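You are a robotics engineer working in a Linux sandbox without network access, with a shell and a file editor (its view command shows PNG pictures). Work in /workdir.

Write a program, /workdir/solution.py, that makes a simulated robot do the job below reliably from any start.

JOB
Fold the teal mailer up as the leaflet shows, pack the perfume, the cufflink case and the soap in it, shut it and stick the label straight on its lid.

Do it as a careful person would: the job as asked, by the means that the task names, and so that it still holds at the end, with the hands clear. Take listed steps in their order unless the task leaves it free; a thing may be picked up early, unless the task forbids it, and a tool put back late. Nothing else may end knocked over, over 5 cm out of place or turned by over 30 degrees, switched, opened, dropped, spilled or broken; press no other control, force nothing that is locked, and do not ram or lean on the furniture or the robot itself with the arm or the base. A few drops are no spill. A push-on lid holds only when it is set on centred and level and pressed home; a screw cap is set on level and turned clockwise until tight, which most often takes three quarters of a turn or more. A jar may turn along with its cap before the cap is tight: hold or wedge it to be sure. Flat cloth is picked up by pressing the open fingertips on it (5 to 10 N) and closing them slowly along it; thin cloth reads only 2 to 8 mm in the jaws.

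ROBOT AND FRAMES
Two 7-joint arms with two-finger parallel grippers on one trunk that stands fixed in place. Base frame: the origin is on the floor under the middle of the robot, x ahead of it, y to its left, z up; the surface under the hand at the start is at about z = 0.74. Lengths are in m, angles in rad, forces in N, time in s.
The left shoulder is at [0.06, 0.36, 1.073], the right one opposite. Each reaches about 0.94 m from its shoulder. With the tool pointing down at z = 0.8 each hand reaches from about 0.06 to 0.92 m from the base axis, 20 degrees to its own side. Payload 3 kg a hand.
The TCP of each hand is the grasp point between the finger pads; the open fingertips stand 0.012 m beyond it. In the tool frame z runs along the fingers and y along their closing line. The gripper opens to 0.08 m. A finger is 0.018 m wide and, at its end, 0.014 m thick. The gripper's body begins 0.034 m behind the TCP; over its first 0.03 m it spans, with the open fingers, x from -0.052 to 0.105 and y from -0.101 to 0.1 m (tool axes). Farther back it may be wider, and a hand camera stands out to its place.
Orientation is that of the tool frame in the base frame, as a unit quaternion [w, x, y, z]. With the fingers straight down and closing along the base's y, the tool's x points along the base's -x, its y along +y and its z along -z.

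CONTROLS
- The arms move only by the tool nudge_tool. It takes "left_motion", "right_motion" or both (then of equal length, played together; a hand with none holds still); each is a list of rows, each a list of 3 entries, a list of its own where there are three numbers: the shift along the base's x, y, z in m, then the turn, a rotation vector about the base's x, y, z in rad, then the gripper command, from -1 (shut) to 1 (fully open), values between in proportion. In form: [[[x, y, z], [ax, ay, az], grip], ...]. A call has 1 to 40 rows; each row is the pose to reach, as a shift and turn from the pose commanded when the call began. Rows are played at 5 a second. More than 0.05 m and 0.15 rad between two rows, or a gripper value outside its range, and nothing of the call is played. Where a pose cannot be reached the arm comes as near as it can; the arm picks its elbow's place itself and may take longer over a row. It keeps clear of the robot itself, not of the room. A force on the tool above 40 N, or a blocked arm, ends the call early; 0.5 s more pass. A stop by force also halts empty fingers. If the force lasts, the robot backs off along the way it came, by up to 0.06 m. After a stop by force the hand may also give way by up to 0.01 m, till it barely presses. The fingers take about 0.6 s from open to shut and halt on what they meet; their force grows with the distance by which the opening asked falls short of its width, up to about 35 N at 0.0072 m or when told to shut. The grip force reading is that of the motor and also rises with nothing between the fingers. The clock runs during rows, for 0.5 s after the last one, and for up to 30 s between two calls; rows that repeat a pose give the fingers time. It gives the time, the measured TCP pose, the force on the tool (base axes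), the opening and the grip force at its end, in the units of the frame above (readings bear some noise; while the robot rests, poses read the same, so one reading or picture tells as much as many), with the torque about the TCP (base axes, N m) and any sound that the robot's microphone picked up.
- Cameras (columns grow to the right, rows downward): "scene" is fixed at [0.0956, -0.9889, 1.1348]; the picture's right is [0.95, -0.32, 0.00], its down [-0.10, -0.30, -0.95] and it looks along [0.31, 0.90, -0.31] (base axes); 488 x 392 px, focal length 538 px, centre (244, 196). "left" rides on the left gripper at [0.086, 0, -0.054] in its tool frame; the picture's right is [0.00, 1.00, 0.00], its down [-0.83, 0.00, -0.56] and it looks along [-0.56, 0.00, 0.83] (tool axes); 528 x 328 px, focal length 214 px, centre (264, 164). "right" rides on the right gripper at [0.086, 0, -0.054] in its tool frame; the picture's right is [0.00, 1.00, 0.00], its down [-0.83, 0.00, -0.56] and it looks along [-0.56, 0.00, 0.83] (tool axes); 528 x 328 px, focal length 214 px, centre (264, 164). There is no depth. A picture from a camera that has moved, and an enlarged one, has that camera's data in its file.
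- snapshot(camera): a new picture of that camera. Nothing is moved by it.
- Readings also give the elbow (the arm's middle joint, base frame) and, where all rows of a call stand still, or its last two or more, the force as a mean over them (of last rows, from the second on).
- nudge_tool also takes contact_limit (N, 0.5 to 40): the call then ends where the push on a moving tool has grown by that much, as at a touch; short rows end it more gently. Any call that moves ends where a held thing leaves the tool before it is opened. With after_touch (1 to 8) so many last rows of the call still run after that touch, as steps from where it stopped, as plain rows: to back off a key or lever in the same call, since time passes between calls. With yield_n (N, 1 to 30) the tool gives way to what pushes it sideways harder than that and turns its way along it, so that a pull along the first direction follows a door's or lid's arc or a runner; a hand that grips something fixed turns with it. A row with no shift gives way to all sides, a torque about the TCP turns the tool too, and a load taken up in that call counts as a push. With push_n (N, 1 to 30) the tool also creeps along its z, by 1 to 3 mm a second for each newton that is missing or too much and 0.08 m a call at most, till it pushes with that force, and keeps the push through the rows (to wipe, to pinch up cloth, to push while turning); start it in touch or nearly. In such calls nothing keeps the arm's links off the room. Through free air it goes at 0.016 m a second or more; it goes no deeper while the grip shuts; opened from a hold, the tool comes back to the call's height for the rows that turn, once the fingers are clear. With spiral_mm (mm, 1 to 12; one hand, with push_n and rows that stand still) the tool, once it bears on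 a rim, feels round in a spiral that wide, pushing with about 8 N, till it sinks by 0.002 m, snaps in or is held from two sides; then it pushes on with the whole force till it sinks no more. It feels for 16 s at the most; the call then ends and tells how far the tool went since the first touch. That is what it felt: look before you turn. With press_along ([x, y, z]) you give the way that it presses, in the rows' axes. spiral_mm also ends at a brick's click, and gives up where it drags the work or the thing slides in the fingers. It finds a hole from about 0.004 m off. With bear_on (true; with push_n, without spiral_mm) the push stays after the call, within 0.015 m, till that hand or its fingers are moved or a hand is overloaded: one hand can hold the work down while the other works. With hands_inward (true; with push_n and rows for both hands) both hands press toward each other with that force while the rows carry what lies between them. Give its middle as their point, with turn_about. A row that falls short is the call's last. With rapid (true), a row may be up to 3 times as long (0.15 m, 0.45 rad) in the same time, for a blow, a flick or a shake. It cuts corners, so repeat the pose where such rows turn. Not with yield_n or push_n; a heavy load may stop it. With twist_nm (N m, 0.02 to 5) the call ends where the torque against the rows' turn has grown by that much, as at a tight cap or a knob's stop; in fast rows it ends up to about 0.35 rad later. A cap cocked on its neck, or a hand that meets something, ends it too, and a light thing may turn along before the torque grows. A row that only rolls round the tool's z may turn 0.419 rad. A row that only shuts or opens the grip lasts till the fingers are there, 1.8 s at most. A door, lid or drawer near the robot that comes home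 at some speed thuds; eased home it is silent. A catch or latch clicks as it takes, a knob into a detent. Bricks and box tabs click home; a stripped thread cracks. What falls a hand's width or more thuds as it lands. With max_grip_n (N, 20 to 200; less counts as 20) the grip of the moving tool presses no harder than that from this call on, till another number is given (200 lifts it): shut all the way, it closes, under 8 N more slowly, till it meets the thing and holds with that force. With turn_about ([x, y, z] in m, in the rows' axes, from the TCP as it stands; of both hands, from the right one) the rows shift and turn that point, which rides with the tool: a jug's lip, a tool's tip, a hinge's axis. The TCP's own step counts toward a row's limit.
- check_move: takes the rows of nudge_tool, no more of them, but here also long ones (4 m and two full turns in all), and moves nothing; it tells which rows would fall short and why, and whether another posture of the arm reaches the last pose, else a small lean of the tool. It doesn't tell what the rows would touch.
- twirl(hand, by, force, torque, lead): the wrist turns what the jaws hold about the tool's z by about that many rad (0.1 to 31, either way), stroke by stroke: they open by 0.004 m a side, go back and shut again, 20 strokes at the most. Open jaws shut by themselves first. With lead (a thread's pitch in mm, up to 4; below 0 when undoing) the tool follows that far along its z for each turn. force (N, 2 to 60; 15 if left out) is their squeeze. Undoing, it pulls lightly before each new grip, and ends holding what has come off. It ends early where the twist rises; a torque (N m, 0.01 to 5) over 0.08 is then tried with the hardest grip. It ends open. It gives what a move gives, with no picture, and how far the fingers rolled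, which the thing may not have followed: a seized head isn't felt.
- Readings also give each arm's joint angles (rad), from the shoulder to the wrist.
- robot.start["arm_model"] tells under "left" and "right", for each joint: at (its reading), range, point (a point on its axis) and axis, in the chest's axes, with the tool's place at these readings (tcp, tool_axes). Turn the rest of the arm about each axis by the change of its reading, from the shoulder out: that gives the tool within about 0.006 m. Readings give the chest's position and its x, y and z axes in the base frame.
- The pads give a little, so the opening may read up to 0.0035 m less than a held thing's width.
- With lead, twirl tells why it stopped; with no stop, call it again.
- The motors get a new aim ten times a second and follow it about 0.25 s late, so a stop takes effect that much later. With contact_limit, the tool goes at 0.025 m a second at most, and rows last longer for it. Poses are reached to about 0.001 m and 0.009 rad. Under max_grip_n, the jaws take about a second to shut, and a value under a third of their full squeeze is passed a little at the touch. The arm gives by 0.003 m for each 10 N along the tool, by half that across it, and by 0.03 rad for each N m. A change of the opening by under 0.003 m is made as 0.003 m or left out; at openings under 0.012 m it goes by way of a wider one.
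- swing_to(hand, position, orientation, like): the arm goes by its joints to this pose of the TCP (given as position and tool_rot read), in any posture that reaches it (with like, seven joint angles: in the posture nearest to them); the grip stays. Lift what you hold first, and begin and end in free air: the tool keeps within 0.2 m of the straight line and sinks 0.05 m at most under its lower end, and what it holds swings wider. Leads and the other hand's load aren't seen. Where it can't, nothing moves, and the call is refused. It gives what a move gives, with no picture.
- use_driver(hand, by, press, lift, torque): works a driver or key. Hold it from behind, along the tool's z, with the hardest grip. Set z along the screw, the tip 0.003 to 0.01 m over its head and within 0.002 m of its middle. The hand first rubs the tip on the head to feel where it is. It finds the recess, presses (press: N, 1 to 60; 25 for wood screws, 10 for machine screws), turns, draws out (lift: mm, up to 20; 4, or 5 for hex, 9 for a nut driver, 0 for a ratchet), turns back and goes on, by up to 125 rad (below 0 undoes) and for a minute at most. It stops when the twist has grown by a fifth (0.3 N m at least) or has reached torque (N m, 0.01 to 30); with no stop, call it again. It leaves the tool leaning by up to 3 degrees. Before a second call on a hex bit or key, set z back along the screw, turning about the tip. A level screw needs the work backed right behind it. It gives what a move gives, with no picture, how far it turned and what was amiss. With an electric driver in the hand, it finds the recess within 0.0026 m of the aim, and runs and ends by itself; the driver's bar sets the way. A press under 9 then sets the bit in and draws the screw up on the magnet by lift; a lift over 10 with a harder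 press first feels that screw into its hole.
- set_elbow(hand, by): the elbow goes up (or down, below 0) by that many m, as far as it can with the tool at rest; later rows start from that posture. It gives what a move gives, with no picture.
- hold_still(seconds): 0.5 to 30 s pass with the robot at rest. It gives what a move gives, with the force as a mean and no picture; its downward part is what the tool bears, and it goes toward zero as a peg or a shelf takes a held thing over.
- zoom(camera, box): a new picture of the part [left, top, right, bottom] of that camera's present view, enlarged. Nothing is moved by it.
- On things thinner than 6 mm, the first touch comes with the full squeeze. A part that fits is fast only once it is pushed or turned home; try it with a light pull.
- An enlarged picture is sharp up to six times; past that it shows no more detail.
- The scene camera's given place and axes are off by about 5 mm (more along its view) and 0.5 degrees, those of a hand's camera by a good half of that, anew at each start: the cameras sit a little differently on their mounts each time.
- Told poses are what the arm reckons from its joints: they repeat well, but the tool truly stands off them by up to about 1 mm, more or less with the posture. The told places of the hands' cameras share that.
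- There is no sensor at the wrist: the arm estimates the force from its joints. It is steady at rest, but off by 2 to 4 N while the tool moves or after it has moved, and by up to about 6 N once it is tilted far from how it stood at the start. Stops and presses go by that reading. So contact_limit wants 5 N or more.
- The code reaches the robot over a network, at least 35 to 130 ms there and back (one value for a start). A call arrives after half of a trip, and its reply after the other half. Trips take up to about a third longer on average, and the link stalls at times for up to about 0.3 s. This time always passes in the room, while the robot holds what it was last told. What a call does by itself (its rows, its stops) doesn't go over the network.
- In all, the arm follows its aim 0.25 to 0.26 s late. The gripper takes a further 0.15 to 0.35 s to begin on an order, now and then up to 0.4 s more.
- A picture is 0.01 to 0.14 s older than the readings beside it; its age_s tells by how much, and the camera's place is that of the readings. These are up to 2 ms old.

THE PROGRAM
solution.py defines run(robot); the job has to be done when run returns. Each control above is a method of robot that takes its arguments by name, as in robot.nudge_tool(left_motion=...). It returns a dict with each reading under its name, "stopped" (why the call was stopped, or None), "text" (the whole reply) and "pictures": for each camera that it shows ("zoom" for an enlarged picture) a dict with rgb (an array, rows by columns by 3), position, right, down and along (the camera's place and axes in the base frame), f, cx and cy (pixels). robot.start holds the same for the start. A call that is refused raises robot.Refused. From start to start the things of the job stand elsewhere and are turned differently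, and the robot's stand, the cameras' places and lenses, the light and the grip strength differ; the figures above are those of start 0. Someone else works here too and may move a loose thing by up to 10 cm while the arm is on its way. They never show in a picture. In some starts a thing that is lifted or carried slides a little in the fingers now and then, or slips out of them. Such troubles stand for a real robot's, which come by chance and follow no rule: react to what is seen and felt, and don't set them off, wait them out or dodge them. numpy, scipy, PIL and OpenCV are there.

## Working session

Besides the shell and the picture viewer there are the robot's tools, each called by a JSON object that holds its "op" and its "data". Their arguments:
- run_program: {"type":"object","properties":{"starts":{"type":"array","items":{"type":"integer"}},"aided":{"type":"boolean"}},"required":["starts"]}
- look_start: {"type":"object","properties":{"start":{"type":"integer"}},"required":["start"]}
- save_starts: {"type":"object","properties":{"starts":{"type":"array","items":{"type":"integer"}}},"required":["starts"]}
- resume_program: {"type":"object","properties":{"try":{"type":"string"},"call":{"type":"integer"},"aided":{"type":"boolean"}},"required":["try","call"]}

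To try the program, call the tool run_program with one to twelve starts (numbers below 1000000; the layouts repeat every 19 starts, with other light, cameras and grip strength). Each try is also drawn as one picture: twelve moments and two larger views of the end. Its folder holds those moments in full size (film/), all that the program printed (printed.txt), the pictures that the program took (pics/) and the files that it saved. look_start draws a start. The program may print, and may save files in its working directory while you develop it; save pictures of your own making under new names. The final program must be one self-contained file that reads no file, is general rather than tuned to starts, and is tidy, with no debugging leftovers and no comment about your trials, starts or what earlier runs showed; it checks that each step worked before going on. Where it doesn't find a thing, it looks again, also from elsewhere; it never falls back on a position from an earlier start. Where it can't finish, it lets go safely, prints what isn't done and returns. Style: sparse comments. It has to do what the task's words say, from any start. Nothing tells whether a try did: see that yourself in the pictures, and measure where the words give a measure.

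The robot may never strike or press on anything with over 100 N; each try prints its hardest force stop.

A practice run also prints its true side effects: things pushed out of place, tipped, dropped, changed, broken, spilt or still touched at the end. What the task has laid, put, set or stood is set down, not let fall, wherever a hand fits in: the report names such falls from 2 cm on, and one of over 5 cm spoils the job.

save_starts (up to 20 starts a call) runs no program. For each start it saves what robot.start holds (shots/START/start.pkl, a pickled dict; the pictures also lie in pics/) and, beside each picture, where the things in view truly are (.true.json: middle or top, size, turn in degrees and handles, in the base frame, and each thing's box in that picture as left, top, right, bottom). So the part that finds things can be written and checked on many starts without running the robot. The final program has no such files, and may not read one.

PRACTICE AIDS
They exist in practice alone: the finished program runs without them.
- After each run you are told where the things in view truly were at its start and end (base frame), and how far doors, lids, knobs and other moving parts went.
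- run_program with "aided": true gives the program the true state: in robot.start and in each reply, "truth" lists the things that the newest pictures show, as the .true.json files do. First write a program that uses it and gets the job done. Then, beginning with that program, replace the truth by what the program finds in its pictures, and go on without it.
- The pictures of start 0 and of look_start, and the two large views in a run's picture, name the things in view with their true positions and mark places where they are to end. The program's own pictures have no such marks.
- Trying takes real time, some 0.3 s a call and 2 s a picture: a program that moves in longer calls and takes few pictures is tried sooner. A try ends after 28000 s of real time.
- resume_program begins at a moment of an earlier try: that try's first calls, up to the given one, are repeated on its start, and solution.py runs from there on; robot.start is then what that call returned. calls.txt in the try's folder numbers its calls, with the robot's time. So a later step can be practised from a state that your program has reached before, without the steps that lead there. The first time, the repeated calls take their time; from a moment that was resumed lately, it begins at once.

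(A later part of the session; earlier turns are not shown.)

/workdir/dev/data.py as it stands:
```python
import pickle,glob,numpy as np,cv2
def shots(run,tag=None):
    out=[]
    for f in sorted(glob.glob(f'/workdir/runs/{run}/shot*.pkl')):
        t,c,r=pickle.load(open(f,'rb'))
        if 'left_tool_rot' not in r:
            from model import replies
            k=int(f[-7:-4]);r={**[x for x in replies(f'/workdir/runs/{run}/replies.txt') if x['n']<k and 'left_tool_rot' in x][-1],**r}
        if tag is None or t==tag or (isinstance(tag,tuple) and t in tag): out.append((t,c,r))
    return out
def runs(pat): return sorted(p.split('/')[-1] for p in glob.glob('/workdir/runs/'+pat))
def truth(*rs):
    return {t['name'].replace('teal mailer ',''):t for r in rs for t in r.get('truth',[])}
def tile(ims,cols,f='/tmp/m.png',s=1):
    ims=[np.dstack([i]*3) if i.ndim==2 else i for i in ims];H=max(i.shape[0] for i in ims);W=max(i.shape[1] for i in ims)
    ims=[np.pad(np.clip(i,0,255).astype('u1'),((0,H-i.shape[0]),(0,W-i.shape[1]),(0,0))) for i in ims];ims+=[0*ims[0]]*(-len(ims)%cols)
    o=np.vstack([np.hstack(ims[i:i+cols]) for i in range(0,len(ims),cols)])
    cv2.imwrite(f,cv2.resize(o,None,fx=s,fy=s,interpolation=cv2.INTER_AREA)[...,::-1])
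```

```bash
cd /workdir; cat src/f_plan.py
```

```text
def box_gap(P, middle, half):
    d = np.abs(P - middle) - half
    return np.linalg.norm(np.maximum(d, 0), axis=-1) + np.minimum(d.max(-1), 0)


def crowding(gap, wanted):
    return np.maximum(wanted - gap, 0) ** 2


def filled(hulls):
    """Points all over convex bodies."""
    t = np.linspace(0, 0.5, 4)[:, None, None, None]
    return np.vstack([(P * t + P[:, None] * (1 - t)).reshape(-1, 3) for P in hulls])


def underside(P):
    """Thins points to the lowest one over each patch of table."""
    P = P[np.argsort(P[:, 2])]
    return P[np.unique(np.round(P[:, :2] / 14) @ (1000, 1), return_index=True)[1]]


def swept(steps):
    """The room that the hands need for (step, side) pairs, about a mailer at the origin that faces the robot."""
    sketch = Sketch({h: ready(place((0, 0, -90)), h) for h in HANDS})
    for step, side in steps:
        step(sketch, place((0, 0, -90), side))
    poses = sketch.poses[:1]
    for q in sketch.poses:
        if (q.gap(poses[-1]) > (10, 0.08)).any():
            poses.append(q)
    return underside(np.vstack([underside(filled(hand_hulls(q))) for q in poses]))


class Room:
    """The table's edges and what stands on it."""

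    def __init__(self, front, left, foot, label):
        self.front, self.left, self.leaflet, self.label = front, left, place(foot), label

    def gap(self, P, blocks=()):
        """From points to the nearest of the robot's stand, the leaflet, the label's feeder and the given blocks."""
        gaps = [box_gap(P, (0, 0, TABLE - 50), (145, 500, 52)),
                box_gap(self.leaflet.local(P) @ rot("x", -30), (0, 100, 150), (225, 100, 165)),
                box_gap(self.label.frame().local(P), (0, 29, 0), (60, 71, 70))]
        return np.min(gaps + [box_gap(b.frame().local(P), 0, np.multiply(b.size, (0.5, 0.5, 1))) for b in blocks], 0)

    def inside(self, P):
        """How far points lie from the table's edges and the leaflet's foot."""
        return np.min([P[..., 0] - self.front, self.left - P[..., 1],
                       box_gap(self.leaflet.local(P), (0, 200, 0), (225, 200, 100))], 0)


class Stage:
    """Where the mailer may lie for some steps: clear of everything, and where the arms have room in their joints."""

    def __init__(self, room, steps, body, nearest, farthest, ideal):
        self.room, self.nearest, self.farthest, self.ideal = room, nearest, farthest, ideal
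        self.cloud = underside(np.vstack([swept(steps), body]))

    def cost(self, spots):
        x, gap = spots[:, 0], self.room.gap(self.cloud + np.pad(spots, ((0, 0), (0, 1)))[:, None]).min(1)
        return (crowding(gap, 25) + crowding(x - self.nearest, 25) + crowding(self.farthest - x, 25)
                + (((spots - self.ideal) / (14, 20)) ** 2).sum(1))

    def choose(self, near):
        """The best spot, with a liking for staying near the last one."""
        best = np.array((450.0, 20.0))
        for step, n in ((25, 8), (5, 4)):
            spots = best + step * np.mgrid[-n:n + 1, -n:n + 1].reshape(2, -1).T
            best = spots[(self.cost(spots) + 0.1 * np.linalg.norm(spots - near[:2], axis=1)).argmin()]
        self.spot = np.r_[best, -90]
        if self.suits(near, 20):
            self.spot = np.r_[near[:2], -90]
        return self.spot

    def suits(self, state, leeway=90):
        here, there = self.cost(np.array([state[:2], self.spot[:2]]))
        return here - there + 6 * wrap(state[2] + 90) ** 2 < leeway


class Slide:
    """Strokes that take the blank to a spot, round whatever is in the way; places are those of its middle."""

    STEP, MIDDLE, FOLLOWS = np.array((12, 12, 7.5)), np.array((0, 50, 0)), np.array((0.9, 0.9, 0.72))

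    def __init__(self, room, mailer, spot, blocks):
        self.room, self.mailer, self.blocks = room, mailer, blocks
        goal = self.middle(spot)
        self.first = goal - self.STEP * np.round((goal - (room.front + 45, -400, -270)) / self.STEP)
        self.nodes = self.first + self.STEP * np.moveaxis(np.mgrid[:28, :58, :48], 0, -1)
        free, toll = room.gap(grid(1), blocks), []
        rim = mailer.rim(np.r_[0, 0, 0, mailer.state[3:]])[0]
        rim = underside(rim[mailer.cut & (rim[:, 2] < TABLE + 80)]) - self.MIDDLE
        for nodes in np.moveaxis(self.nodes, 2, 0):
            P = nodes[:, :, None, :2] + (rim @ rot("z", nodes[0, 0, 2]).T)[:, :2]
            gap = ndimage.map_coordinates(free, np.moveaxis(P - (GRID_X[0], GRID_Y[0]), -1, 0) / CELL, order=0).min(-1)
            toll.append((crowding(gap, 25) + crowding(nodes[..., 0] - room.front, 75)) / 100)
        self.toll = np.stack(toll, -1)
        self.rest = np.where(np.abs(self.nodes - goal).max(-1) < 1, 0.0, 1e6)
        lengths = np.linalg.norm(np.mgrid[-1:2, -1:2, -1:2].T * (1, 1, 2), axis=-1).T
        for _ in range(80):
            self.rest = np.minimum(self.rest, self.toll + ndimage.grey_erosion(self.rest, structure=-lengths, mode="nearest"))

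    def middle(self, state):
        return np.r_[place(state).world(self.MIDDLE)[:2], wrap(state[2] + 90) - 90]

    def stroke(self, state):
        """The next stroke's two lines and spread, and where it should leave the blank."""
        now = self.middle(state)
        way = self.nodes - now
        near = (np.hypot(way[..., 0], way[..., 1]) < 170) & (np.abs(way[..., 2]) < (44 if self.mailer["back"] < 15 else 12))
        steps = np.abs(way[near] / self.STEP)
        along = (now + way[near] * np.linspace(0.1, 1, 10)[:, None, None] - self.first) / self.STEP
        toll = ndimage.map_coordinates(self.toll, np.moveaxis(along, -1, 0), order=1, mode="nearest").mean(0)
        order = np.argsort(self.rest[near] + 0.6 * np.linalg.norm(steps * (1, 1, 2), axis=1) + 0.8 * toll * steps.max(1))
        options = []
        for end in self.nodes[near][order[np.arange(16) ** 2]]:
            after = np.r_[place(end).world(-self.MIDDLE)[:2], end[2]]
            options.append((*max(self.holds(state, after), key=lambda hold: hold[0]), after))
            if options[-1][0] > 8:
                break
        return max(options, key=lambda option: option[0])[1:]

    def holds(self, before, after):
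        """Ways to press on the blank for a stroke, each with the room that it leaves."""
        flat = [(y, 105, skew) for y in (15, 50, 85, 115) for skew in (0, -20, 20)]
        for y, spread, skew in flat if self.mailer["back"] < 15 else [(-22, 192, wrap(before[2] + 90))]:
            ends = [place(s).world((0, y, 0))[:2] for s in (before, after)]
            way = np.r_[ends[1] - ends[0], wrap(after[2] - before[2])] / self.FOLLOWS
            a = np.r_[ends[0], -90 + skew * max(0, 1 - abs(way[2]) / 60) - way[2] / 2]
            room = 20
            for line, state in ((a, before), (a + way, after)):
                for h in HANDS:
                    tip = place(line, SIDE[h]).world((spread, 0, 0))
                    room = min(room, tip[0] - self.room.front - 8, self.mailer.depth(place(state).local(tip)) - 4,
                               self.room.gap(np.vstack(hand_hulls(shove_pose(h, line, spread))), self.blocks).min())
            yield room - 0.02 * (y + abs(skew)), a, a + way, spread
```

```bash
cd /workdir; cat src/g_job.py
```

```text
class Good(Block):
    """One of the things to pack, with its place in the mailer and how far off its middle it is gripped."""

    def __init__(self, name, tint, size, berth, offset=0):
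        super().__init__(name, tint, size)
        self.berth, self.offset, self.cams = berth, offset, range(0, 360, 90 if size[0] < 60 else 180)

    def width(self, cam):
        return self.size[1 - round(cam / 90) % 2]

    def grip(self, state, cam, tips=None):
        z = self.size[2] - 12 if tips is None else tips
        return place(state).pose((0, 0, z), down(cam, 0.6 * self.offset, cam), self.width(cam) + 18, (-self.offset, 0, 0))


class Job:
    def __init__(self, robot):
        self.robot, self.arms, self.cameras = robot, Arms(robot), {h: Camera() for h in HANDS}
        self.mailer, self.label = Mailer(), Block("label", "white", (56, 84, 0), 75)
        self.goods = [Good("perfume", "pink", (80, 30, 22), (-36, 2, 90)),
                      Good("cufflink case", "black", (50, 40, 20), (23, 19, 0), 10),
                      Good("soap", "yellow", (52, 36, 18), (23, -23, 0))]
        self.room, self.stages, self.pinching = None, {}, None

    # Seeing

    def picture(self, hand):
        hulls = [P for h in HANDS for P in hand_hulls(self.arms.measured(h))[4 * (h == hand):]]
        return Picture(self.robot.snapshot(camera=hand)["pictures"][hand], self.cameras[hand], hulls)

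    def views(self, poses):
        self.arms.visit(poses)
        return [self.picture(h) for h in poses]

    def lookout(self, hand, ahead=460, aside=240, cam=-90, lean=10):
        return place((0, 0, -90), SIDE[hand]).pose((aside, ahead, 340), down(cam, lean, 90), 80)

    def find(self, block, pictures, allowed=True):
        view = overhead(pictures, block.tint, block.foot + 0.6 * block.size[2])
        state, match = search(view, ringed([rectangle(*block.size[:2])], 12), range(-180, 0, 6), allowed)
        if match < 0.3:
            return False
        state, share = max((fit(block, state + (0, 0, turn), pictures) for turn in (0, 45, 90, -45)), key=lambda f: f[1])
        if share > 0.55:
            block.state = np.r_[state[:2], wrap(state[2] + 90, 180) - 90]
        return share > 0.55

    def survey(self):
        outline = ringed([p[3] for p in self.mailer.panels.values()], 25)
        for ahead, aside in ((460, 240), (380, 290), (520, 200), (440, 260)):
            for camera in self.cameras.values():
                camera.mount = np.zeros(6)
            wide = self.views({h: self.lookout(h, ahead, aside) for h in HANDS})
            across = self.views({h: self.lookout(h, ahead + 20, aside, 0, 0) for h in HANDS})
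            self.mailer.state[:3], match = search(overhead(across, "teal", CARD), outline, range(-180, 180, 4))
            if match < 0.4:
                continue
            near = self.views({h: ready(self.stand(), h) for h in HANDS})
            if calibrate(self.mailer, wide + across + near) < 0.65:
                continue
            *lines, match = table_lines(wide + across)
            if match > 0.25 and self.find(self.label, wide[1:], grid(0)[..., 0] < lines[0] + 480):
                self.room = Room(*lines, self.label)
                if all([self.find(good, wide[:1], self.room.inside(grid(0)) > 10) for good in self.goods]):
                    return
        raise Trouble("the mailer, the goods and the label were not all found")

    def stand(self):
        """Where the mailer's frame would be if the blank were turned about its middle to face the robot."""
        return Frame(self.mailer.frame().world((0, 50, 0)) - (50, 0, 0), -90)

    def look(self, **expected):
        """Measures the mailer with the free hands' cameras; expected gives the panels that have just been folded."""
        m, free = self.mailer, [h for h in HANDS if h != self.pinching]
        for name, angle in expected.items():
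            m[name] = angle
        for higher in (0, 0, 90, 0):
            stand = self.stand()
            pictures = self.views({h: ready(stand, h).up(higher) for h in free})
            for hand in free if m["front"] > 20 else ():
                pictures += self.views({hand: peek(stand, hand).up(higher)})
                self.arms.visit({hand: ready(stand, hand).up(higher)})
            state = settle(m, m.state, pictures, [(name, range(0, 121, 15)) for name in expected])
            state, share = fit(m, state, pictures, m.loose(state), (6, 4, 2.5))
            score, area = overlap(m, state, pictures)
            if share > 0.4 and score > 0.7 * area:
                m.state = state
                if not higher and np.linalg.norm(self.stand().o - stand.o) < 45:
                    return
        raise Trouble("the mailer cannot be made out")

    def sight(self, good):
        """Measures a good on the table from close above; looks round for it if it is not where it was."""
        allowed = self.room.inside(grid(0)) > 0
        for ahead, aside in ((460, 240), (380, 330), (520, 120), (420, 40), (460, 240)):
            was, cam = good.state, min((0, 90, 180, 270), key=lambda c: abs(wrap(good.state[2] + c - 170)))
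            above = place(was).pose((10 * cosd(cam), 10 * sind(cam), 115), down(cam), 80)
            if not self.find(good, self.views({"left": above}), allowed):
                self.find(good, self.views({"left": self.lookout("left", ahead, aside)}), allowed)
            elif np.linalg.norm((good.state - was)[:2]) < 25:
                return
        raise Trouble(f"the {good.name} cannot be found")

    # Making room

    def plan(self):
        def body(angles):
            m = Mailer()
            m.state[2] = -90
            for name in m.panels:
                m[name] = angles.get(name, angles.get(name.split()[-1], 0))
            return m.rim(m.state)[0]

        def side(s):
            return [(lambda arms, F: pinch_wall(arms, F, F), s), (fold_ears, s), (curl_side, s),
                    (lambda arms, F: lock_side(arms, F, s < 0), s)]

        walls, box = {"front": 90, "back": 90}, {"front": 90, "back": 90, "ear": 90, "outer": 90, "top": 90, "inner": 90}
        half = walls | {"left " + name: 90 for name in ("front ear", "back ear", "outer", "top", "inner")}
        finish = [(fold_wing, 1), (fold_wing, -1), (shut_lid, -1), (lambda arms, F: lay_label(arms, label_place(F)), 1)]
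        near, edge = self.mailer.state, self.room.front
        for name, steps, angles, *limits in (
                ("lift", [(lift_back, -1)], {}, edge + 25, 475, (420, 0)),
                ("front", [(fold_front, -1)], {"back": 40}, max(edge + 130, 380), 640, (470, 0)),
                ("back", [(fold_back, -1)], {"back": 35, "front": 85}, edge + 50, 535, (470, 0)),
                ("left", side(-1), walls | {"back": 62}, edge + 70, 640, (520, 0)),
                ("right", side(1), half, edge + 70, 640, (520, 20)),
                ("finish", finish, box, edge + 70, 600, (500, 0))):
            self.stages[name] = Stage(self.room, steps, body(angles), *limits)
            near = self.stages[name].choose(near)

    def needed(self):
        """Points that the mailer and the hands will sweep low over the table."""
        slide, state = Slide(self.room, self.mailer, self.stages["lift"].spot, []), self.mailer.state.copy()
        P = [s.cloud + (*s.spot[:2], 0) for s in self.stages.values()]
        P.append(place(self.stages["finish"].spot).world(np.mgrid[-200:200:14, -110:110:14, :1].reshape(3, -1).T))
        for _ in range(8):
            if not self.stages["lift"].suits(state):
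                way = slide.stroke(state)[-1] - state[:3]
                for _ in range(5):
                    state[:3] += np.r_[way[:2], wrap(way[2])] / 5
                    P.append(self.mailer.rim(state)[0])
        P = underside(np.vstack(P))
        return P[P[:, 2] < TABLE + 45]

    def best_grip(self, good, state, cams):
        """The azimuth at which a good lying so is best gripped, and the room that the hand then has."""
        others = [g for g in self.goods if g is not good and not g.foot]
        rooms = [self.room.gap(filled(hand_hulls(good.grip(state, cam))), others).min() for cam in cams]
        return max(zip(cams, rooms), key=lambda c: min(c[1], 12) - 4 * (wrap(state[2] + c[0] - 165) / 100) ** 4)

    def clear_space(self):
        """Sets aside the goods that lie where the mailer or the hands have to go."""
        needed, shoulder = self.needed(), self.arms.chain["left"].point[0, :2]

        def room_at(good, state):
            return box_gap(place(state).local(needed), 0, np.multiply(good.size, (0.5, 0.5, 1))).min()

        def in_way(good):
            cams = np.array((-90, 90)) - good.berth[2]
            return room_at(good, good.state) < 22 or self.best_grip(good, good.state, cams)[1] < 8

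        def cost(good, state):
            others, rim = [g for g in self.goods if g is not good], good.rim(state)[0]
            fingers = np.vstack([P for cam in good.cams[:2] for P in hand_hulls(good.grip(state, cam))[4:]])
            return (crowding(room_at(good, state), 45) + 3 * crowding(self.room.inside(rim).min(), 30)
                    + 3 * crowding(self.room.gap(np.vstack([rim, fingers]), others).min(), 30)
                    + 0.2 * np.linalg.norm((state - good.state)[:2]) + crowding(np.linalg.norm(state[:2] - shoulder), 360) / 4)

        for good in sorted(self.goods, key=lambda g: -g.state[1]):
            if in_way(good):
                states = [np.array((x, y, good.berth[2] - 90)) for x in np.arange(self.room.front + 45, 730, 20)
                          for y in np.arange(self.room.left - 42, 140, -20)]
                self.retry(f"the {good.name} is in the way", lambda: self.park(good, min(states, key=lambda s: cost(good, s))))

    def slide(self, name):
        stage, slide = self.stages[name], None
        for stroke in range(14):
            if stage.suits(self.mailer.state, 90 + 15 * stroke):
                return
            slide = slide or Slide(self.room, self.mailer, stage.spot, self.goods)
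            *lines, self.mailer.state[:3] = slide.stroke(self.mailer.state)
            try:
                shove(self.arms, *lines)
            except Stopped:
                self.withdraw()
            self.look()
        raise Trouble("the blank does not slide into place")

    def pinch(self, side, name):
        """Has the holding hand take the front wall and tow the mailer to a stage's spot."""
        F, stage = self.mailer.frame(side), self.stages[name]
        if not stage.suits(self.mailer.state, 20):
            self.mailer.state[:3] = stage.spot
        pinch_wall(self.arms, F, self.mailer.frame(side))
        self.pinching = roles(F)[1]
        self.look(front=90)
        grip = wall_grip(self.mailer.frame(side))
        if np.linalg.norm((grip.p - self.arms.aim[self.pinching].p)[:2]) > 12:
            raise Stopped("the front wall is not between the fingers")

    # Trying

    def withdraw(self):
        """Both hands let go and draw back."""
        self.pinching = None
        for hand in HANDS * 2:
            q = self.arms.aim[hand].jaws(min(80, self.arms.measured(hand).w + 24))
            if q.p[2] < TABLE + 190 or q.w < 80:
                back = q.shifted(-65 * q.R[:, 2])
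                with suppress(Stopped):
                    self.arms.move({hand: [q, q, back, back.up(max(10, TABLE + 200 - back.p[2])).jaws(80)]}, 15)

    def retry(self, failure, attempt, tries=4):
        for _ in range(tries):
            try:
                if attempt():
                    return
            except Stopped:
                self.withdraw()
                self.look()
        raise Trouble(failure)

    def fold(self, step, side, stage, expected, least, held=False):
        """Plays a step until the pictures show its panels folded at least so far."""
        m = self.mailer

        def attempt():
            if held and not self.pinching:
                self.pinch(side, stage)
            elif not held:
                self.bring(stage)
            try:
                step(self.arms, m.frame(side))
                if self.pinching and self.arms.aim[self.pinching].p[2] > TABLE + 80:
                    self.pinching = None
            except Stopped:
                self.withdraw()
            self.look(**expected)
            return all(m[name] >= least for name in expected)

        self.retry(f"the mailer's {' and '.join(expected)} would not fold", attempt)

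    def bring(self, name):
        stage = self.stages[name]
        if self.mailer["front"] < 60:
            self.slide(name)
        elif not stage.suits(self.mailer.state) and self.mailer["lid"] < 20:
            self.pinch(-1, name)
            free_wall(self.arms, self.mailer.frame(-1))
            self.pinching = None
            self.look()

    # The job

    def fold_up(self):
        self.survey()
        self.plan()
        self.clear_space()
        self.look()
        self.fold(lift_back, -1, "lift", {"back": 43}, 33)
        self.fold(fold_front, -1, "front", {"front": 85}, 75)
        self.fold(fold_back, -1, "back", {"back": 78}, 62)
        for hand, side in SIDE.items():
            self.fold(fold_ears, side, hand, {hand + " back ear": 73, hand + " front ear": 73}, 50, held=True)
            self.mailer[hand + " inner"] = 42
            self.fold(curl_side, side, hand, {hand + " outer": 36, hand + " inner": 42}, 20, held=True)
            self.fold(lambda arms, F: lock_side(arms, F, side < 0), side, hand,
                      {hand + " outer": 90, hand + " top": 85, hand + " inner": 95, "back": 90}, 75, held=True)

    def pick(self, good, cams):
        """Picks a good off the table, and gives the azimuth of the grip."""
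        self.sight(good)
        cam = self.best_grip(good, good.state, cams)[0]
        grip = good.grip(good.state, cam)
        self.arms.go({"left": grip.up(42), "right": self.arms.uncramped("right", ready(self.stand(), "right").shifted((0, -80, 0)))})
        self.arms.prepare("left", [grip])
        self.arms.move({"left": [grip.up(z) for z in (24, 17, 13, 10, 7, 4, 2, 0)]})
        self.arms.move({"left": grip.jaws(0)}, max_grip_n=25)
        self.check_grip(good, cam)
        return cam

    def check_grip(self, good, cam):
        if abs(self.arms.measured("left").w - good.width(cam) + 1) > 5:
            raise Stopped(f"the {good.name} is not between the fingers")

    def set_down(self, q, opening):
        self.arms.move({"left": [q.jaws(0).up(z) for z in (12, 6, 3, 1, 0)]}, 12)
        self.arms.move({"left": [q.jaws(opening)] * 2 + [q.jaws(opening).up(z) for z in (8, 25, 50, 85)]}, max_grip_n=200)

    def park(self, good, state):
        cam = self.pick(good, good.cams)
        state[2] = wrap(state[2] + cam - 150, 180) + 150 - cam
        goal = good.grip(state, cam).up(0.5)
        self.arms.go({"left": [self.arms.aim["left"].up(28), goal.jaws(0).up(28)]}, step=25, carrying=True)
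        self.check_grip(good, cam)
        self.set_down(goal, good.width(cam) + 12)
        good.state = state
        self.sight(good)
        return np.linalg.norm((good.state - state)[:2]) < 15

    def stow(self, good):
        self.bring("finish")
        cam = self.pick(good, np.array((-90, 90)) - good.berth[2])
        F, (x, y, yaw) = self.mailer.frame(), good.berth
        goal = good.grip(np.r_[F.world((x, y, 0))[:2], F.yaw + yaw], -90 - yaw, 21 + 0.15 * good.offset).jaws(0)
        beside = goal.shifted(F.R @ (-215 - x, -15, 0))
        self.arms.go({"left": [self.arms.aim["left"].up(28), beside.up(16), beside.up(62), goal.up(62)]}, step=25, carrying=True)
        self.check_grip(good, cam)
        self.set_down(goal, good.width(cam) + 5)
        self.picture("left")
        self.arms.move({"left": beside.up(110).jaws(80)})
        self.look()
        return True

    def pack(self):
        for good in self.goods:
            self.retry(f"the {good.name} could not be packed", lambda: self.stow(good))
            good.foot = CARD

    def shut(self):
        for hand in HANDS[::-1]:
            self.fold(fold_wing, SIDE[hand], "finish", {hand + " wing": 91}, 75)
        self.mailer["tuck"] = 90
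        self.fold(shut_lid, -1, "finish", {"lid": 90}, 84)

    def stick(self):
        above = self.label.frame().pose((0, 0, 190), down(-90), 80)
        if not self.find(self.label, self.views({"right": above})):
            raise Trouble("the label cannot be found")
        take_label(self.arms, self.label.frame())
        self.picture("right")
        lay_label(self.arms, label_place(self.mailer.frame()))
        press_label(self.arms, label_place(self.mailer.frame()))
        self.look()


def label_place(F):
    return Frame(F.world((30, 2, 0)), F.yaw)


def run(robot):
    job = Job(robot)
    parts = {"fold the mailer": job.fold_up, "pack it": job.pack, "shut it": job.shut, "label it": job.stick}
    for i, part in enumerate(parts.values()):
        try:
            part()
        except Trouble as trouble:
            job.withdraw()
            print(f"Not done: {', '.join(list(parts)[i:])} ({trouble}).")
            return
```

```bash
cd /workdir; cat dev/hooks.py; cat build; cat lg; cat dev/lib.py; cat ed
```

```text
# ---- dev hooks
import pickle as _pk, sys as _sys, time as _time, traceback as _tb, base64 as _b64
_TN={'front':'front wall','back':'back wall','lid':'lid','tuck':'tuck flap'}
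for _h in HANDS:
    for _a,_b in(('front ear','front ear'),('back ear','back ear'),('outer','outer wall'),('top','wall top'),('inner','inner wall'),('wing','lid wing')): _TN[f'{_h} {_a}']=f'{_h} {_b}'
def _ab(n): return ''.join(w[0] for w in n.split()).upper() if n!='lid' else 'LID'
def _v(x,d=0): return ','.join(f'{a:.{d}f}' for a in np.ravel(x))
def _ts(t): return np.r_[np.array(t['centre'])*1000,t['yaw'],t['tilt']]
class _Done(Exception): pass
_CHEAT=True
class _Rec:
    def __init__(s,r):
        s.r=r;s.start=r.start;s.Refused=r.Refused;s.n=_RESUME['n'] if _RESUME else 0;s.f=open('replies.txt','w');s.l=open('log.txt','w');s.T={};s.seen={};s.t=0;s.job=None;s.note(r.start)
    def log(s,*a): print(*a,file=s.l,flush=True)
    def note(s,o):
        new={t['name'].replace('teal mailer ',''):t for t in o.get('truth',[])};s.T.update(new);out=''
        s.fresh=getattr(s,'fresh') | set(new) if 'fresh' in s.__dict__ else set()
        for n,t in s.T.items():
            v=np.array([t['now']]) if 'now' in t else _ts(t) if 'tilt' in t else None
            if v is not None and np.abs(v-s.seen.get(n,0)).max()>1.6: s.seen[n]=v;out+=f" {_ab(n) if 'now' in t else n.split()[-1]}={_v(v)}"
        return out
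    def __getattr__(s,k):
        def f(**kw):
            fr=_sys._getframe(1)
            while fr.f_code.co_name in('play','move','go','visit','views','picture','<listcomp>','g'): fr=fr.f_back
            where=f'{fr.f_code.co_name}+{fr.f_lineno-fr.f_code.co_firstlineno}'
            s.n+=1
            try: o=getattr(s.r,k)(**kw)
            except s.Refused as e: s.log(s.n,where,'!! REFUSED',k,e);raise
            s.f.write(f'== {s.n} {k}\n'+o.get('text','')+'\n');s.f.flush()
            if k=='snapshot':
                _pk.dump((where,kw['camera'],{**{a:b for a,b in s.job.arms.reply.items() if a!='pictures'},**o,'truth':list(s.T.values()),'job':_state(s.job)}),open(f'shot{s.n:03d}.pkl','wb'));d=s.note(o)
                if d: s.log(s.n,'shot',d)
            else:
                s.t=o['time_s'];x=' | '.join(l[:110] for l in o['text'].split('\n') if not l.startswith(('stops so far','time_s','left_','right_','chest','left joints allow','right joints allow')))
                F=' '.join(f"{h[0]}F={_v(o[h+'_wrist_force'])}" for h in HANDS if np.linalg.norm(o[h+'_wrist_force'])>7)
                s.log(s.n,f'{s.t:.0f}s',where if k=='nudge_tool' else k,F,s.note(o),'!! '+x if x else '')
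            return o
        return f
def _state(j):
    r=j.room
    return _pk.loads(_pk.dumps(dict(n=j.robot.n,cams={h:(c.mount,c.wood) for h,c in j.cameras.items()},mailer=j.mailer.state,blocks=[(b.state,b.foot,b.size) for b in j.goods+[j.label]],
        room=r and (r.front,r.left,np.r_[r.leaflet.o[:2],r.leaflet.yaw]),spots={k:s.spot for k,s in j.stages.items()},pinching=j.pinching,aim={h:(q.p,q.R,q.w) for h,q in j.arms.aim.items()})))
def _restore(j,S):
    for h,c in j.cameras.items(): c.mount,c.wood=S['cams'][h]
    j.mailer.state=S['mailer'].copy();j.pinching=S['pinching'];j.arms.aim={h:Pose(*q) for h,q in S['aim'].items()}
    for b,v in zip(j.goods+[j.label],S['blocks']): b.state,b.foot,b.size=v
    j.room=Room(*S['room'],j.label)
    if S['spots']:
        _plan(j)
        for k,s in S['spots'].items(): j.stages[k].spot=s
_plan=Job.plan;_U=dict(i=0,depth=0,trail=[]);_Q={}
def _unit(name):
    f=getattr(Job,name)
    def g(j,*a,**kw):
        R=j.robot;top=not _U['depth']
        if top:
            _U['i']+=1
            if _RESUME and _U['i']<_RESUME['i']: return
            if _RESUME and _U['i']==_RESUME['i']: _restore(j,_RESUME)
            if _U['i']>_UNTIL: raise _Done()
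            tag=getattr(a[0],'__name__',str(a[0])[:24]) if a else name;_U['tag']=f"{_U['i']}:{tag}"
            R.log(f"#### unit {_U['i']} {tag} call {R.n}");_pk.dump({**_state(j),'i':_U['i']},open(f"unit{_U['i']:02d}.pkl",'wb'))
        _U['depth']+=1;t0=_time.process_time()
        if name=='look': R.fresh=set()
        try: return f(j,*a,**kw)
        finally:
            _U['depth']-=1;T=R.T;m=j.mailer
            if name in('look','survey'):
                s=f"  >{name} {_v(m.state[:3])} share={_Q.get('fit',0):.2f} ov={_Q.get('overlap',0):.2f} cpu={_time.process_time()-t0:.1f}"
                if 'teal mailer' in T:
                    s+=' err='+_v(wrap(m.state[:3]-_ts(T['teal mailer'])[[0,1,3]]),1)+''.join(f" {_ab(b)}:{m[a]:.0f}/{T[b]['now']:.0f}" for a,b in _TN.items() if b in T and abs(m[a]-T[b]['now'])>5)
                else: s+=''.join(f' {_ab(b)}={m[a]:.0f}' for a,b in _TN.items() if abs(m[a])>3)
                R.log(s)
                if name=='look' and 'teal mailer' in T and _CHEAT:
                    tr=_ts(T['teal mailer'])[[0,1,3]]
                    if np.abs(wrap(m.state[:3]-tr)).max()>3.5: m.state[:3]=tr;R.log('  !! CHEAT pose')
                    for a,b in _TN.items():
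                        if b in R.fresh and abs(m[a]-T[b]['now'])>14: m[a]=T[b]['now'];R.log('  !! CHEAT',a)
            if name=='survey' and j.room: R.log('  room',j.room.front,j.room.left,_v(_state(j)['room'][2]),f"cal={_Q['calibrate']:.2f} lines={_Q['table_lines']:.2f}",*[_v(c.mount,1) for c in j.cameras.values()])
            if name=='plan': R.log('  spots',*[f'{k}:{_v(s.spot[:2])}({s.cost(s.spot[None,:2])[0]:.0f})' for k,s in j.stages.items()],f'cpu={_time.process_time()-t0:.1f}')
            if name=='find':
                b=a[0];R.log(f"  >find {b.name} {_v(b.state) if b.state is not None else ''} match={_Q['search']:.2f} share={_Q.get('fit',0):.2f}",_v(wrap(b.state-_ts(T[b.name])[[0,1,3]],180),1) if b.name in T and b.state is not None else '')
    setattr(Job,name,g)
for _n in('survey','plan','clear_space','look','fold','retry','stick','find'): _unit(_n)
def _spy(name):
    f=globals()[name]
    def g(*a,**kw):
        o=f(*a,**kw);_Q[name]=o[0]/o[1] if name=='overlap' else o[-1] if isinstance(o,tuple) else o;return o
    globals()[name]=g
for _n in('fit','overlap','search','calibrate','table_lines'): _spy(_n)
_run,_init=run,Job.__init__
def _init2(j,robot): _init(j,robot);robot.job=j
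Job.__init__=_init2
def run(robot):
    R=_Rec(robot)
    def init(s,*a): R.log('  !!',type(s).__name__,str(a[0])[:70])
    Trouble.__init__=init
    try: _run(R)
    except _Done: pass
    except Exception: R.log(_tb.format_exc());print(_tb.format_exc()[-300:])
    print(_U.get('tag'),f't={R.t:.0f}')
#!/usr/bin/env python3
"""./build [until] [run unit] -> dev solution.py ; ./build final"""
import sys,glob,pickle,base64,os
os.chdir('/workdir');a=sys.argv[1:]
s=''.join(open(f).read() for f in sorted(glob.glob('src/*.py')))
if a!=['final']:
    r='None'
    if len(a)>1:
        d=glob.glob(f'runs/{a[1]}')[0];b=open(f'{d}/unit{int(a[2]):02d}.pkl','rb').read();r=f'__import__("pickle").loads(__import__("base64").b64decode({base64.b64encode(b)!r}))';print(d,'call',pickle.loads(b)['n'])
    s+=f'\n_UNTIL={a[0] if a else 99}\n_RESUME={r}\n'+open('dev/hooks.py').read()
open('solution.py','w').write(s);compile(s,'s','exec')
#!/bin/bash
# ./lg run from_unit to_unit : log without bare moves
f=$(ls -d /workdir/runs/$1)/log.txt; sed -n "/^#### unit ${2:-1} /,/^#### unit ${3:-99} /p" $f | grep -v '^[0-9]* [0-9]*s [a-z_+0-9]* *\([lr]F=[-0-9,]* *\)\?$' | sed 's/cpu=[0-9.]* //;s/the force on the tool passed its limit //;s/(the readings.*//' | cut -c1-${4:-170}
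import glob as _g
for _f in sorted(_g.glob('/workdir/src/*.py')): exec(compile(open(_f).read(),_f,'exec'))
from data import *
np.set_printoptions(precision=1,suppress=True,linewidth=200)
def pose_of(r,h):
    w,x,y,z=r[h+'_tool_rot'];return Pose(np.array(r[h+'_position'])*1000,Rot.from_quat([x,y,z,w]).as_matrix(),r[h+'_width']*1000)
def pics(S,cams):
    return [Picture(r['pictures'][c],cams[c],[P for h in HANDS for P in hand_hulls(pose_of(r,h))[4*(h==c):]]) for t,c,r in S]
def tstate(t): return np.array([t['centre'][0]*1000,t['centre'][1]*1000,t['yaw']])
def show(p,thing,state,s=2,reach=2.5,base=None):
    im=cv2.resize(np.clip(p.rgb*p.camera.wood if base is None else np.dstack([base*160+60]*3),0,255).astype('u1'),None,fx=s,fy=s,interpolation=cv2.INTER_CUBIC)
    i,u,n,o,st=p.edges(thing,state,reach)
    for a,b,c in zip(u,o,st): cv2.circle(im,tuple(np.round(((a+.5)*s-.5)*8).astype(int).tolist()),10,(0,255,0) if c>.25 and abs(b)<1.5 else (255,0,0),-1,cv2.LINE_AA,3)
    return im
TN={'front':'front wall','back':'back wall','lid':'lid','tuck':'tuck flap'}
for _h in HANDS:
    for _a,_b in(('front ear','front ear'),('back ear','back ear'),('outer','outer wall'),('top','wall top'),('inner','inner wall'),('wing','lid wing')): TN[f'{_h} {_a}']=f'{_h} {_b}'
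def ab(n): return ''.join(w[0] for w in TN[n].split()).upper() if n!='lid' else 'LID'
def load(run,n):
    t,c,r=pickle.load(open(glob.glob(f'/workdir/runs/{run}/shot{n:03d}.pkl')[0],'rb'));cams={h:Camera() for h in HANDS};J=r['job']
    u=glob.glob(f'/workdir/runs/{run}/unit02.pkl')
    if J['room'] is None and u: J=pickle.load(open(u[0],'rb'))
    for h in HANDS: cams[h].mount,cams[h].wood=J['cams'][h]
    p=pics([(t,c,r)],cams)[0];p.T=truth(r);p.job=r['job'];p.tag=t;p.n=n;p.hand=c;p.r=r;return p
def true_state(T):
    m=Mailer();m.state[:3]=tstate(T['teal mailer'])
    for a,b in TN.items():
        if b in T: m[a]=T[b]['now']
    return m.state
def groups(run,tag):
    out=[]
    for f in sorted(glob.glob(f'/workdir/runs/{run}/shot*.pkl')):
        n=int(f[-7:-4])
        if pickle.load(open(f,'rb'))[0].startswith(tag):
            if out and out[-1][-1]==n-1: out[-1].append(n)
            else: out.append([n])
    return out
def raw(p): return np.clip(p.rgb*p.camera.wood,0,255)
#!/usr/bin/env python3
"""stdin: blocks '@@ file' / old / '=>' / new"""
import sys,re,glob
for blk in re.split(r'^@@ ',sys.stdin.read(),flags=re.M)[1:]:
    f,body=blk.split('\n',1);f=f if '/' in f else glob.glob(f'/workdir/src/{f}*')[0];old,new=re.split(r'^=>\n',body,flags=re.M);s=open(f).read()
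    if new: old,new=old[:-1],new[:-1]
    if s.count(old)!=1: print('FAIL',s.count(old),f,old[:70]);continue
    open(f,'w').write(s.replace(old,new))
```

```bash
cd /workdir; cat /tmp/var.py; cat dev/t_goods.py; ./lg '068*' 13 99 220 | head -70
```

```text
import sys,lib
from lib import *
K=sys.argv.pop(1);old=Picture.tint
def loss(x,k=7):
    x=cv2.morphologyEx(x,cv2.MORPH_OPEN,np.ones((k,k),np.uint8));return x/cv2.blur(cv2.morphologyEx(x,cv2.MORPH_CLOSE,np.ones((75,75),np.uint8)),(15,15))
def tint(s,name):
    if name=='black' and name not in s.tints:
        R,G,B=cv2.split(s.rgb);bright=(R+G+B)/3;T=3*s.tint('teal')-1.7;M=lambda *a:np.max(a,0)
        s.tints[name]=eval(K,globals()|locals())
    return old(s,name)
Picture.tint=tint;print(K)
exec(open('dev/t_goods.py').read().replace('for b in GOODS():','for b in GOODS()[1:2]:'))
from lib import *
import sys
GOODS=lambda:[Good("perfume", "pink", (80, 30, 22), (-36, 2, 90)),Good("cufflink case", "black", (50, 40, 20), (23, 19, 0), 10),Good("soap", "yellow", (52, 36, 18), (23, -23, 0))]
def f(b,P,allowed):
    st,match=search(overhead(P,b.tint,.6*b.size[2]),ringed([rectangle(*b.size[:2])],12),range(-180,0,6),allowed)
    st,share=max((fit(b,st+(0,0,t),P) for t in(0,45,90,-45)),key=lambda f:f[1]);return st,match,share
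res={}
for run in sum((runs(a) for a in sys.argv[1:]),[]):
    for tag,n in [('wide',g[0]) for g in groups(run,'survey')[:1]]+[('sight',n) for g in groups(run,'sight') for n in g]:
        p=load(run,n);u=glob.glob(f'runs/{run}/unit*.pkl');room=Room(*pickle.load(open(sorted(u)[-1],'rb'))['room'],None)
        for b in GOODS():
            if b.name not in p.T: continue
            t=tstate(p.T[b.name]);ok=(room.inside(grid(0))>0)&(grid(0)[...,0]<800);d=np.linalg.norm(grid(0)[...,:2]-t[:2],axis=-1)
            kind='wide' if p.position[2]>1050 else 'near'
            if sample(p.clear,p.project(b.rim(t)[0])).min()>.9 and (kind=='wide' or np.linalg.norm(p.position[:2]-t[:2])<130) and p.T[b.name]['centre'][2]<.7525:
                s,m,sh=f(b,[p],ok&(d<60));res.setdefault((b.name,kind),[]).append((*np.abs(wrap(s-t,180)),m,sh,run,n))
            s,m,sh=f(b,[p],ok&(d>75));res.setdefault((b.name,'false'),[]).append((0,0,0,m,sh,run,n))
np.set_printoptions(precision=2)
for k,v in sorted(res.items()):
    A=np.array([x[:5] for x in v])
    if k[1]=='false': print(k,len(v),[(round(float(x[3]),2),round(float(x[4]),2),x[5][1:],x[6]) for x in sorted(v,key=lambda x:-x[3]-x[4])[:3]])
    else: print(k,len(v),'max err',A[:,:3].max(0),'mean',A[:,:3].mean(0),'match',np.sort(A[:,3])[:3],'share',np.sort(A[:,4])[:3],v[A[:,4].argmin()][5:])
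#### unit 13 <lambda> call 221
224 477s lock_side+15 lF=2,1,11  ROW=50 RWT=4 RBE=85 RIW=39 
225 481s lock_side+16 lF=1,2,10  RFE=90 ROW=89 RBE=90 RIW=45 
226 482s lock_side+17 lF=-0,2,10  RWT=11 RIW=65 
228 489s lock_side+23   mailer=506,-2,742,-91,0 RWT=50 RIW=123 !! stopped in row 12 (right hand): the held thing left the tool; the commanded pose is now the measured one
230 492s lock_side+24   mailer=507,2,741,-91,0 RWT=58 RIW=120 !! stopped in row 6 (right hand): the held thing left the tool; the commanded pose is now the measured one
232 494s lock_side+28 rF=-4,-2,11  RWT=66 RIW=113 
233 495s lock_side+28 rF=-4,-2,13  RWT=73 RIW=107 
234 496s lock_side+28 rF=-2,-7,15  RWT=79 RIW=102 
235 497s lock_side+28 rF=-5,-8,22  !! heard: click, click
  >look 510,2,-91 share=0.62 ov=0.90 err=2.6,-0.2,0.0 LID:5/-1 LWT:85/78 LIW:-29/101 RFE:84/90 RWT:85/78 RIW:18/101
  !! CHEAT left inner
  !! CHEAT right inner
#### unit 14 the perfume could not be call 246
  >find perfume 522,370,-179 match=0.68 share=0.20 0.7,0.2,0.7
249 519s pick+5   perfume=586,413,751,0,0 feeder=484,-445,777,-89,0 
  !! Stopped the perfume is not between the fingers
  >look 510,2,-91 share=0.63 ov=0.90 err=2.7,-0.3,0.1 LID:6/-1 LFE:84/90 LBE:84/90 LWT:85/78 LIW:54/101 RFE:84/90 RWT:85/78 RIW:-14/101
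  !! CHEAT left inner
  !! CHEAT right inner
  >find perfume 587,414,-0 match=0.68 share=0.61 1.3,1.1,-0.3
  >find perfume 587,413,-0 match=0.72 share=0.19 0.7,0.2,-0.1
266 548s pick+5   leaflet=806,211,873,-91,0 
269 558s stow+6   mailer=509,-4,741,-93,0 perfume=512,38,824,-1,0 LLW=18 
270 560s set_down+1   perfume=512,38,762,-1,0 
271 562s set_down+2   mailer=509,0,741,-93,0 perfume=512,38,754,-1,0 
  >look 512,1,-93 share=0.63 ov=0.78 err=2.6,0.6,-0.3 LID:5/-1 LWT:85/78 LIW:-31/101 RBE:84/90 RWT:85/78
  !! CHEAT left inner
#### unit 15 the cufflink case could  call 282
  >find cufflink case 598,347,-89 match=0.65 share=0.57 -4.2,37.3,1.5
  >find cufflink case 598,347,-89 match=0.56 share=0.18 -4.2,37.3,1.5
  >find cufflink case 422,311,-91 match=0.87 share=0.36 -0.4,1.1,-1.2
  >find cufflink case 653,343,-2 match=0.68 share=0.43 51.2,33.5,88.0
  >find cufflink case 1039,548,-75 match=0.49 share=0.75 77.3,57.7,15.4
293 592s sight+6   leaflet=868,242,873,-104,0 !! left hand out of reach, approached as far as the arm can: row 7 (row 7: the arm is stretched; short by 0.008 m
  >find cufflink case 1039,548,-75 match=0.45 share=0.14 77.3,57.7,15.4
  >find cufflink case 421,311,-90 match=0.81 share=0.86 -1.4,0.9,-0.5
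  !! Trouble the cufflink case cannot be found
```

```bash
cd /workdir; (time ./py /tmp/var.py '0.5*(1-loss(M(2.8*R-1.8*B,1.2*bright-.6,.1*bright,T)))+0.65*(1-loss(M(1.8*R-.8*B,T),11))' '06[678]*') 2>&1 | cut -c1-260 & (./py /tmp/var.py '1.15*(1-loss(M(2.3*R-1.3*B,1.2*bright-.6,.1*bright,T),9))' '06[678]*') 2>&1 | cut -c1-260; wait
```

```text
1.15*(1-loss(M(2.3*R-1.3*B,1.2*bright-.6,.1*bright,T),9))
('cufflink case', 'false') 87 [(0.46, 0.81, '67_start0', 43), (0.45, 0.75, '66_start8', 21), (0.51, 0.66, '68_start30', 296)]
('cufflink case', 'near') 33 max err [ 3.35  5.4  89.56] mean [0.98 0.88 3.17] match [0.66 0.71 0.72] share [0.64 0.65 0.68] ('067_start14', 42)
('cufflink case', 'wide') 14 max err [1.99 1.38 0.95] mean [0.96 0.78 0.4 ] match [0.75 0.77 0.78] share [0.8 0.8 0.8] ('066_start30', 2)
0.5*(1-loss(M(2.8*R-1.8*B,1.2*bright-.6,.1*bright,T)))+0.65*(1-loss(M(1.8*R-.8*B,T),11))
('cufflink case', 'false') 87 [(0.53, 0.78, '67_start0', 43), (0.52, 0.75, '66_start8', 21), (0.62, 0.64, '66_start8', 2)]
('cufflink case', 'near') 33 max err [ 3.35  5.46 89.59] mean [0.99 0.89 3.16] match [0.66 0.7  0.72] share [0.64 0.65 0.66] ('067_start14', 42)
('cufflink case', 'wide') 14 max err [1.96 1.4  0.98] mean [0.94 0.78 0.4 ] match [0.78 0.78 0.78] share [0.8  0.84 0.84] ('068_start30', 296)

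real	0m11.897s
user	0m11.344s
sys	0m0.280s
```

```bash
cd /workdir; (./py /tmp/var.py '1.05*(1-loss(M(2.3*R-1.3*B,1.2*bright-.6,.1*bright,T),9))' '06[678]*') 2>&1 | cut -c1-260 & (./py /tmp/var.py '1.0*(1-loss(M(2.3*R-1.3*B,1.2*bright-.6,.1*bright,T),9))' '06[678]*') 2>&1 | cut -c1-260; wait; ./py dev/t_goods.py '06[678]*' | cut -c1-260
```

```text
1.0*(1-loss(M(2.3*R-1.3*B,1.2*bright-.6,.1*bright,T),9))
('cufflink case', 'false') 87 [(0.42, 0.77, '67_start7', 2), (0.5, 0.68, '68_start30', 288), (0.51, 0.66, '68_start30', 296)]
('cufflink case', 'near') 33 max err [ 3.35  5.4  89.56] mean [1.04 0.88 3.1 ] match [0.67 0.74 0.75] share [0.52 0.61 0.61] ('067_start14', 42)
('cufflink case', 'wide') 14 max err [2.06 1.51 0.93] mean [0.97 0.8  0.42] match [0.71 0.77 0.77] share [0.8 0.8 0.8] ('066_start30', 2)
1.05*(1-loss(M(2.3*R-1.3*B,1.2*bright-.6,.1*bright,T),9))
('cufflink case', 'false') 87 [(0.41, 0.85, '67_start7', 2), (0.39, 0.81, '67_start0', 43), (0.38, 0.8, '66_start8', 21)]
('cufflink case', 'near') 33 max err [ 3.35  5.4  89.56] mean [1.07 0.91 3.21] match [0.67 0.74 0.74] share [0.57 0.61 0.64] ('067_start14', 42)
('cufflink case', 'wide') 14 max err [2.02 1.43 0.93] mean [0.96 0.78 0.39] match [0.73 0.78 0.78] share [0.8 0.8 0.8] ('066_start30', 2)
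('cufflink case', 'false') 87 [(0.38, 0.85, '66_start8', 21), (0.41, 0.8, '67_start6', 2), (0.41, 0.8, '66_start6', 2)]
('cufflink case', 'near') 33 max err [ 3.26  5.47 89.51] mean [1.06 0.91 3.09] match [0.66 0.71 0.71] share [0.52 0.55 0.59] ('067_start14', 42)
('cufflink case', 'wide') 14 max err [2.09 1.23 1.13] mean [0.99 0.76 0.45] match [0.76 0.78 0.78] share [0.73 0.75 0.8 ] ('067_start30', 2)
('perfume', 'false') 87 [(0.27, 0.57, '67_start30', 2), (0.27, 0.54, '67_start6', 2), (0.28, 0.45, '67_start30', 30)]
('perfume', 'near') 26 max err [2.16 1.62 1.18] mean [0.97 0.65 0.33] match [0.52 0.52 0.54] share [0.7 0.7 0.7] ('066_start14', 30)
('perfume', 'wide') 12 max err [4.94 2.49 0.59] mean [2.13 1.14 0.29] match [0.56 0.56 0.57] share [1. 1. 1.] ('066_start0', 2)
('soap', 'false') 86 [(0.32, 0.45, '67_start30', 32), (0.32, 0.45, '66_start30', 32), (0.34, 0.41, '67_start30', 40)]
('soap', 'near') 19 max err [2.25 1.75 0.41] mean [0.9  0.51 0.19] match [0.52 0.53 0.58] share [0.91 0.93 0.95] ('066_start14', 19)
('soap', 'wide') 11 max err [2.26 1.91 0.34] mean [1.11 0.81 0.2 ] match [0.47 0.47 0.48] share [1. 1. 1.] ('066_start12', 2)
```

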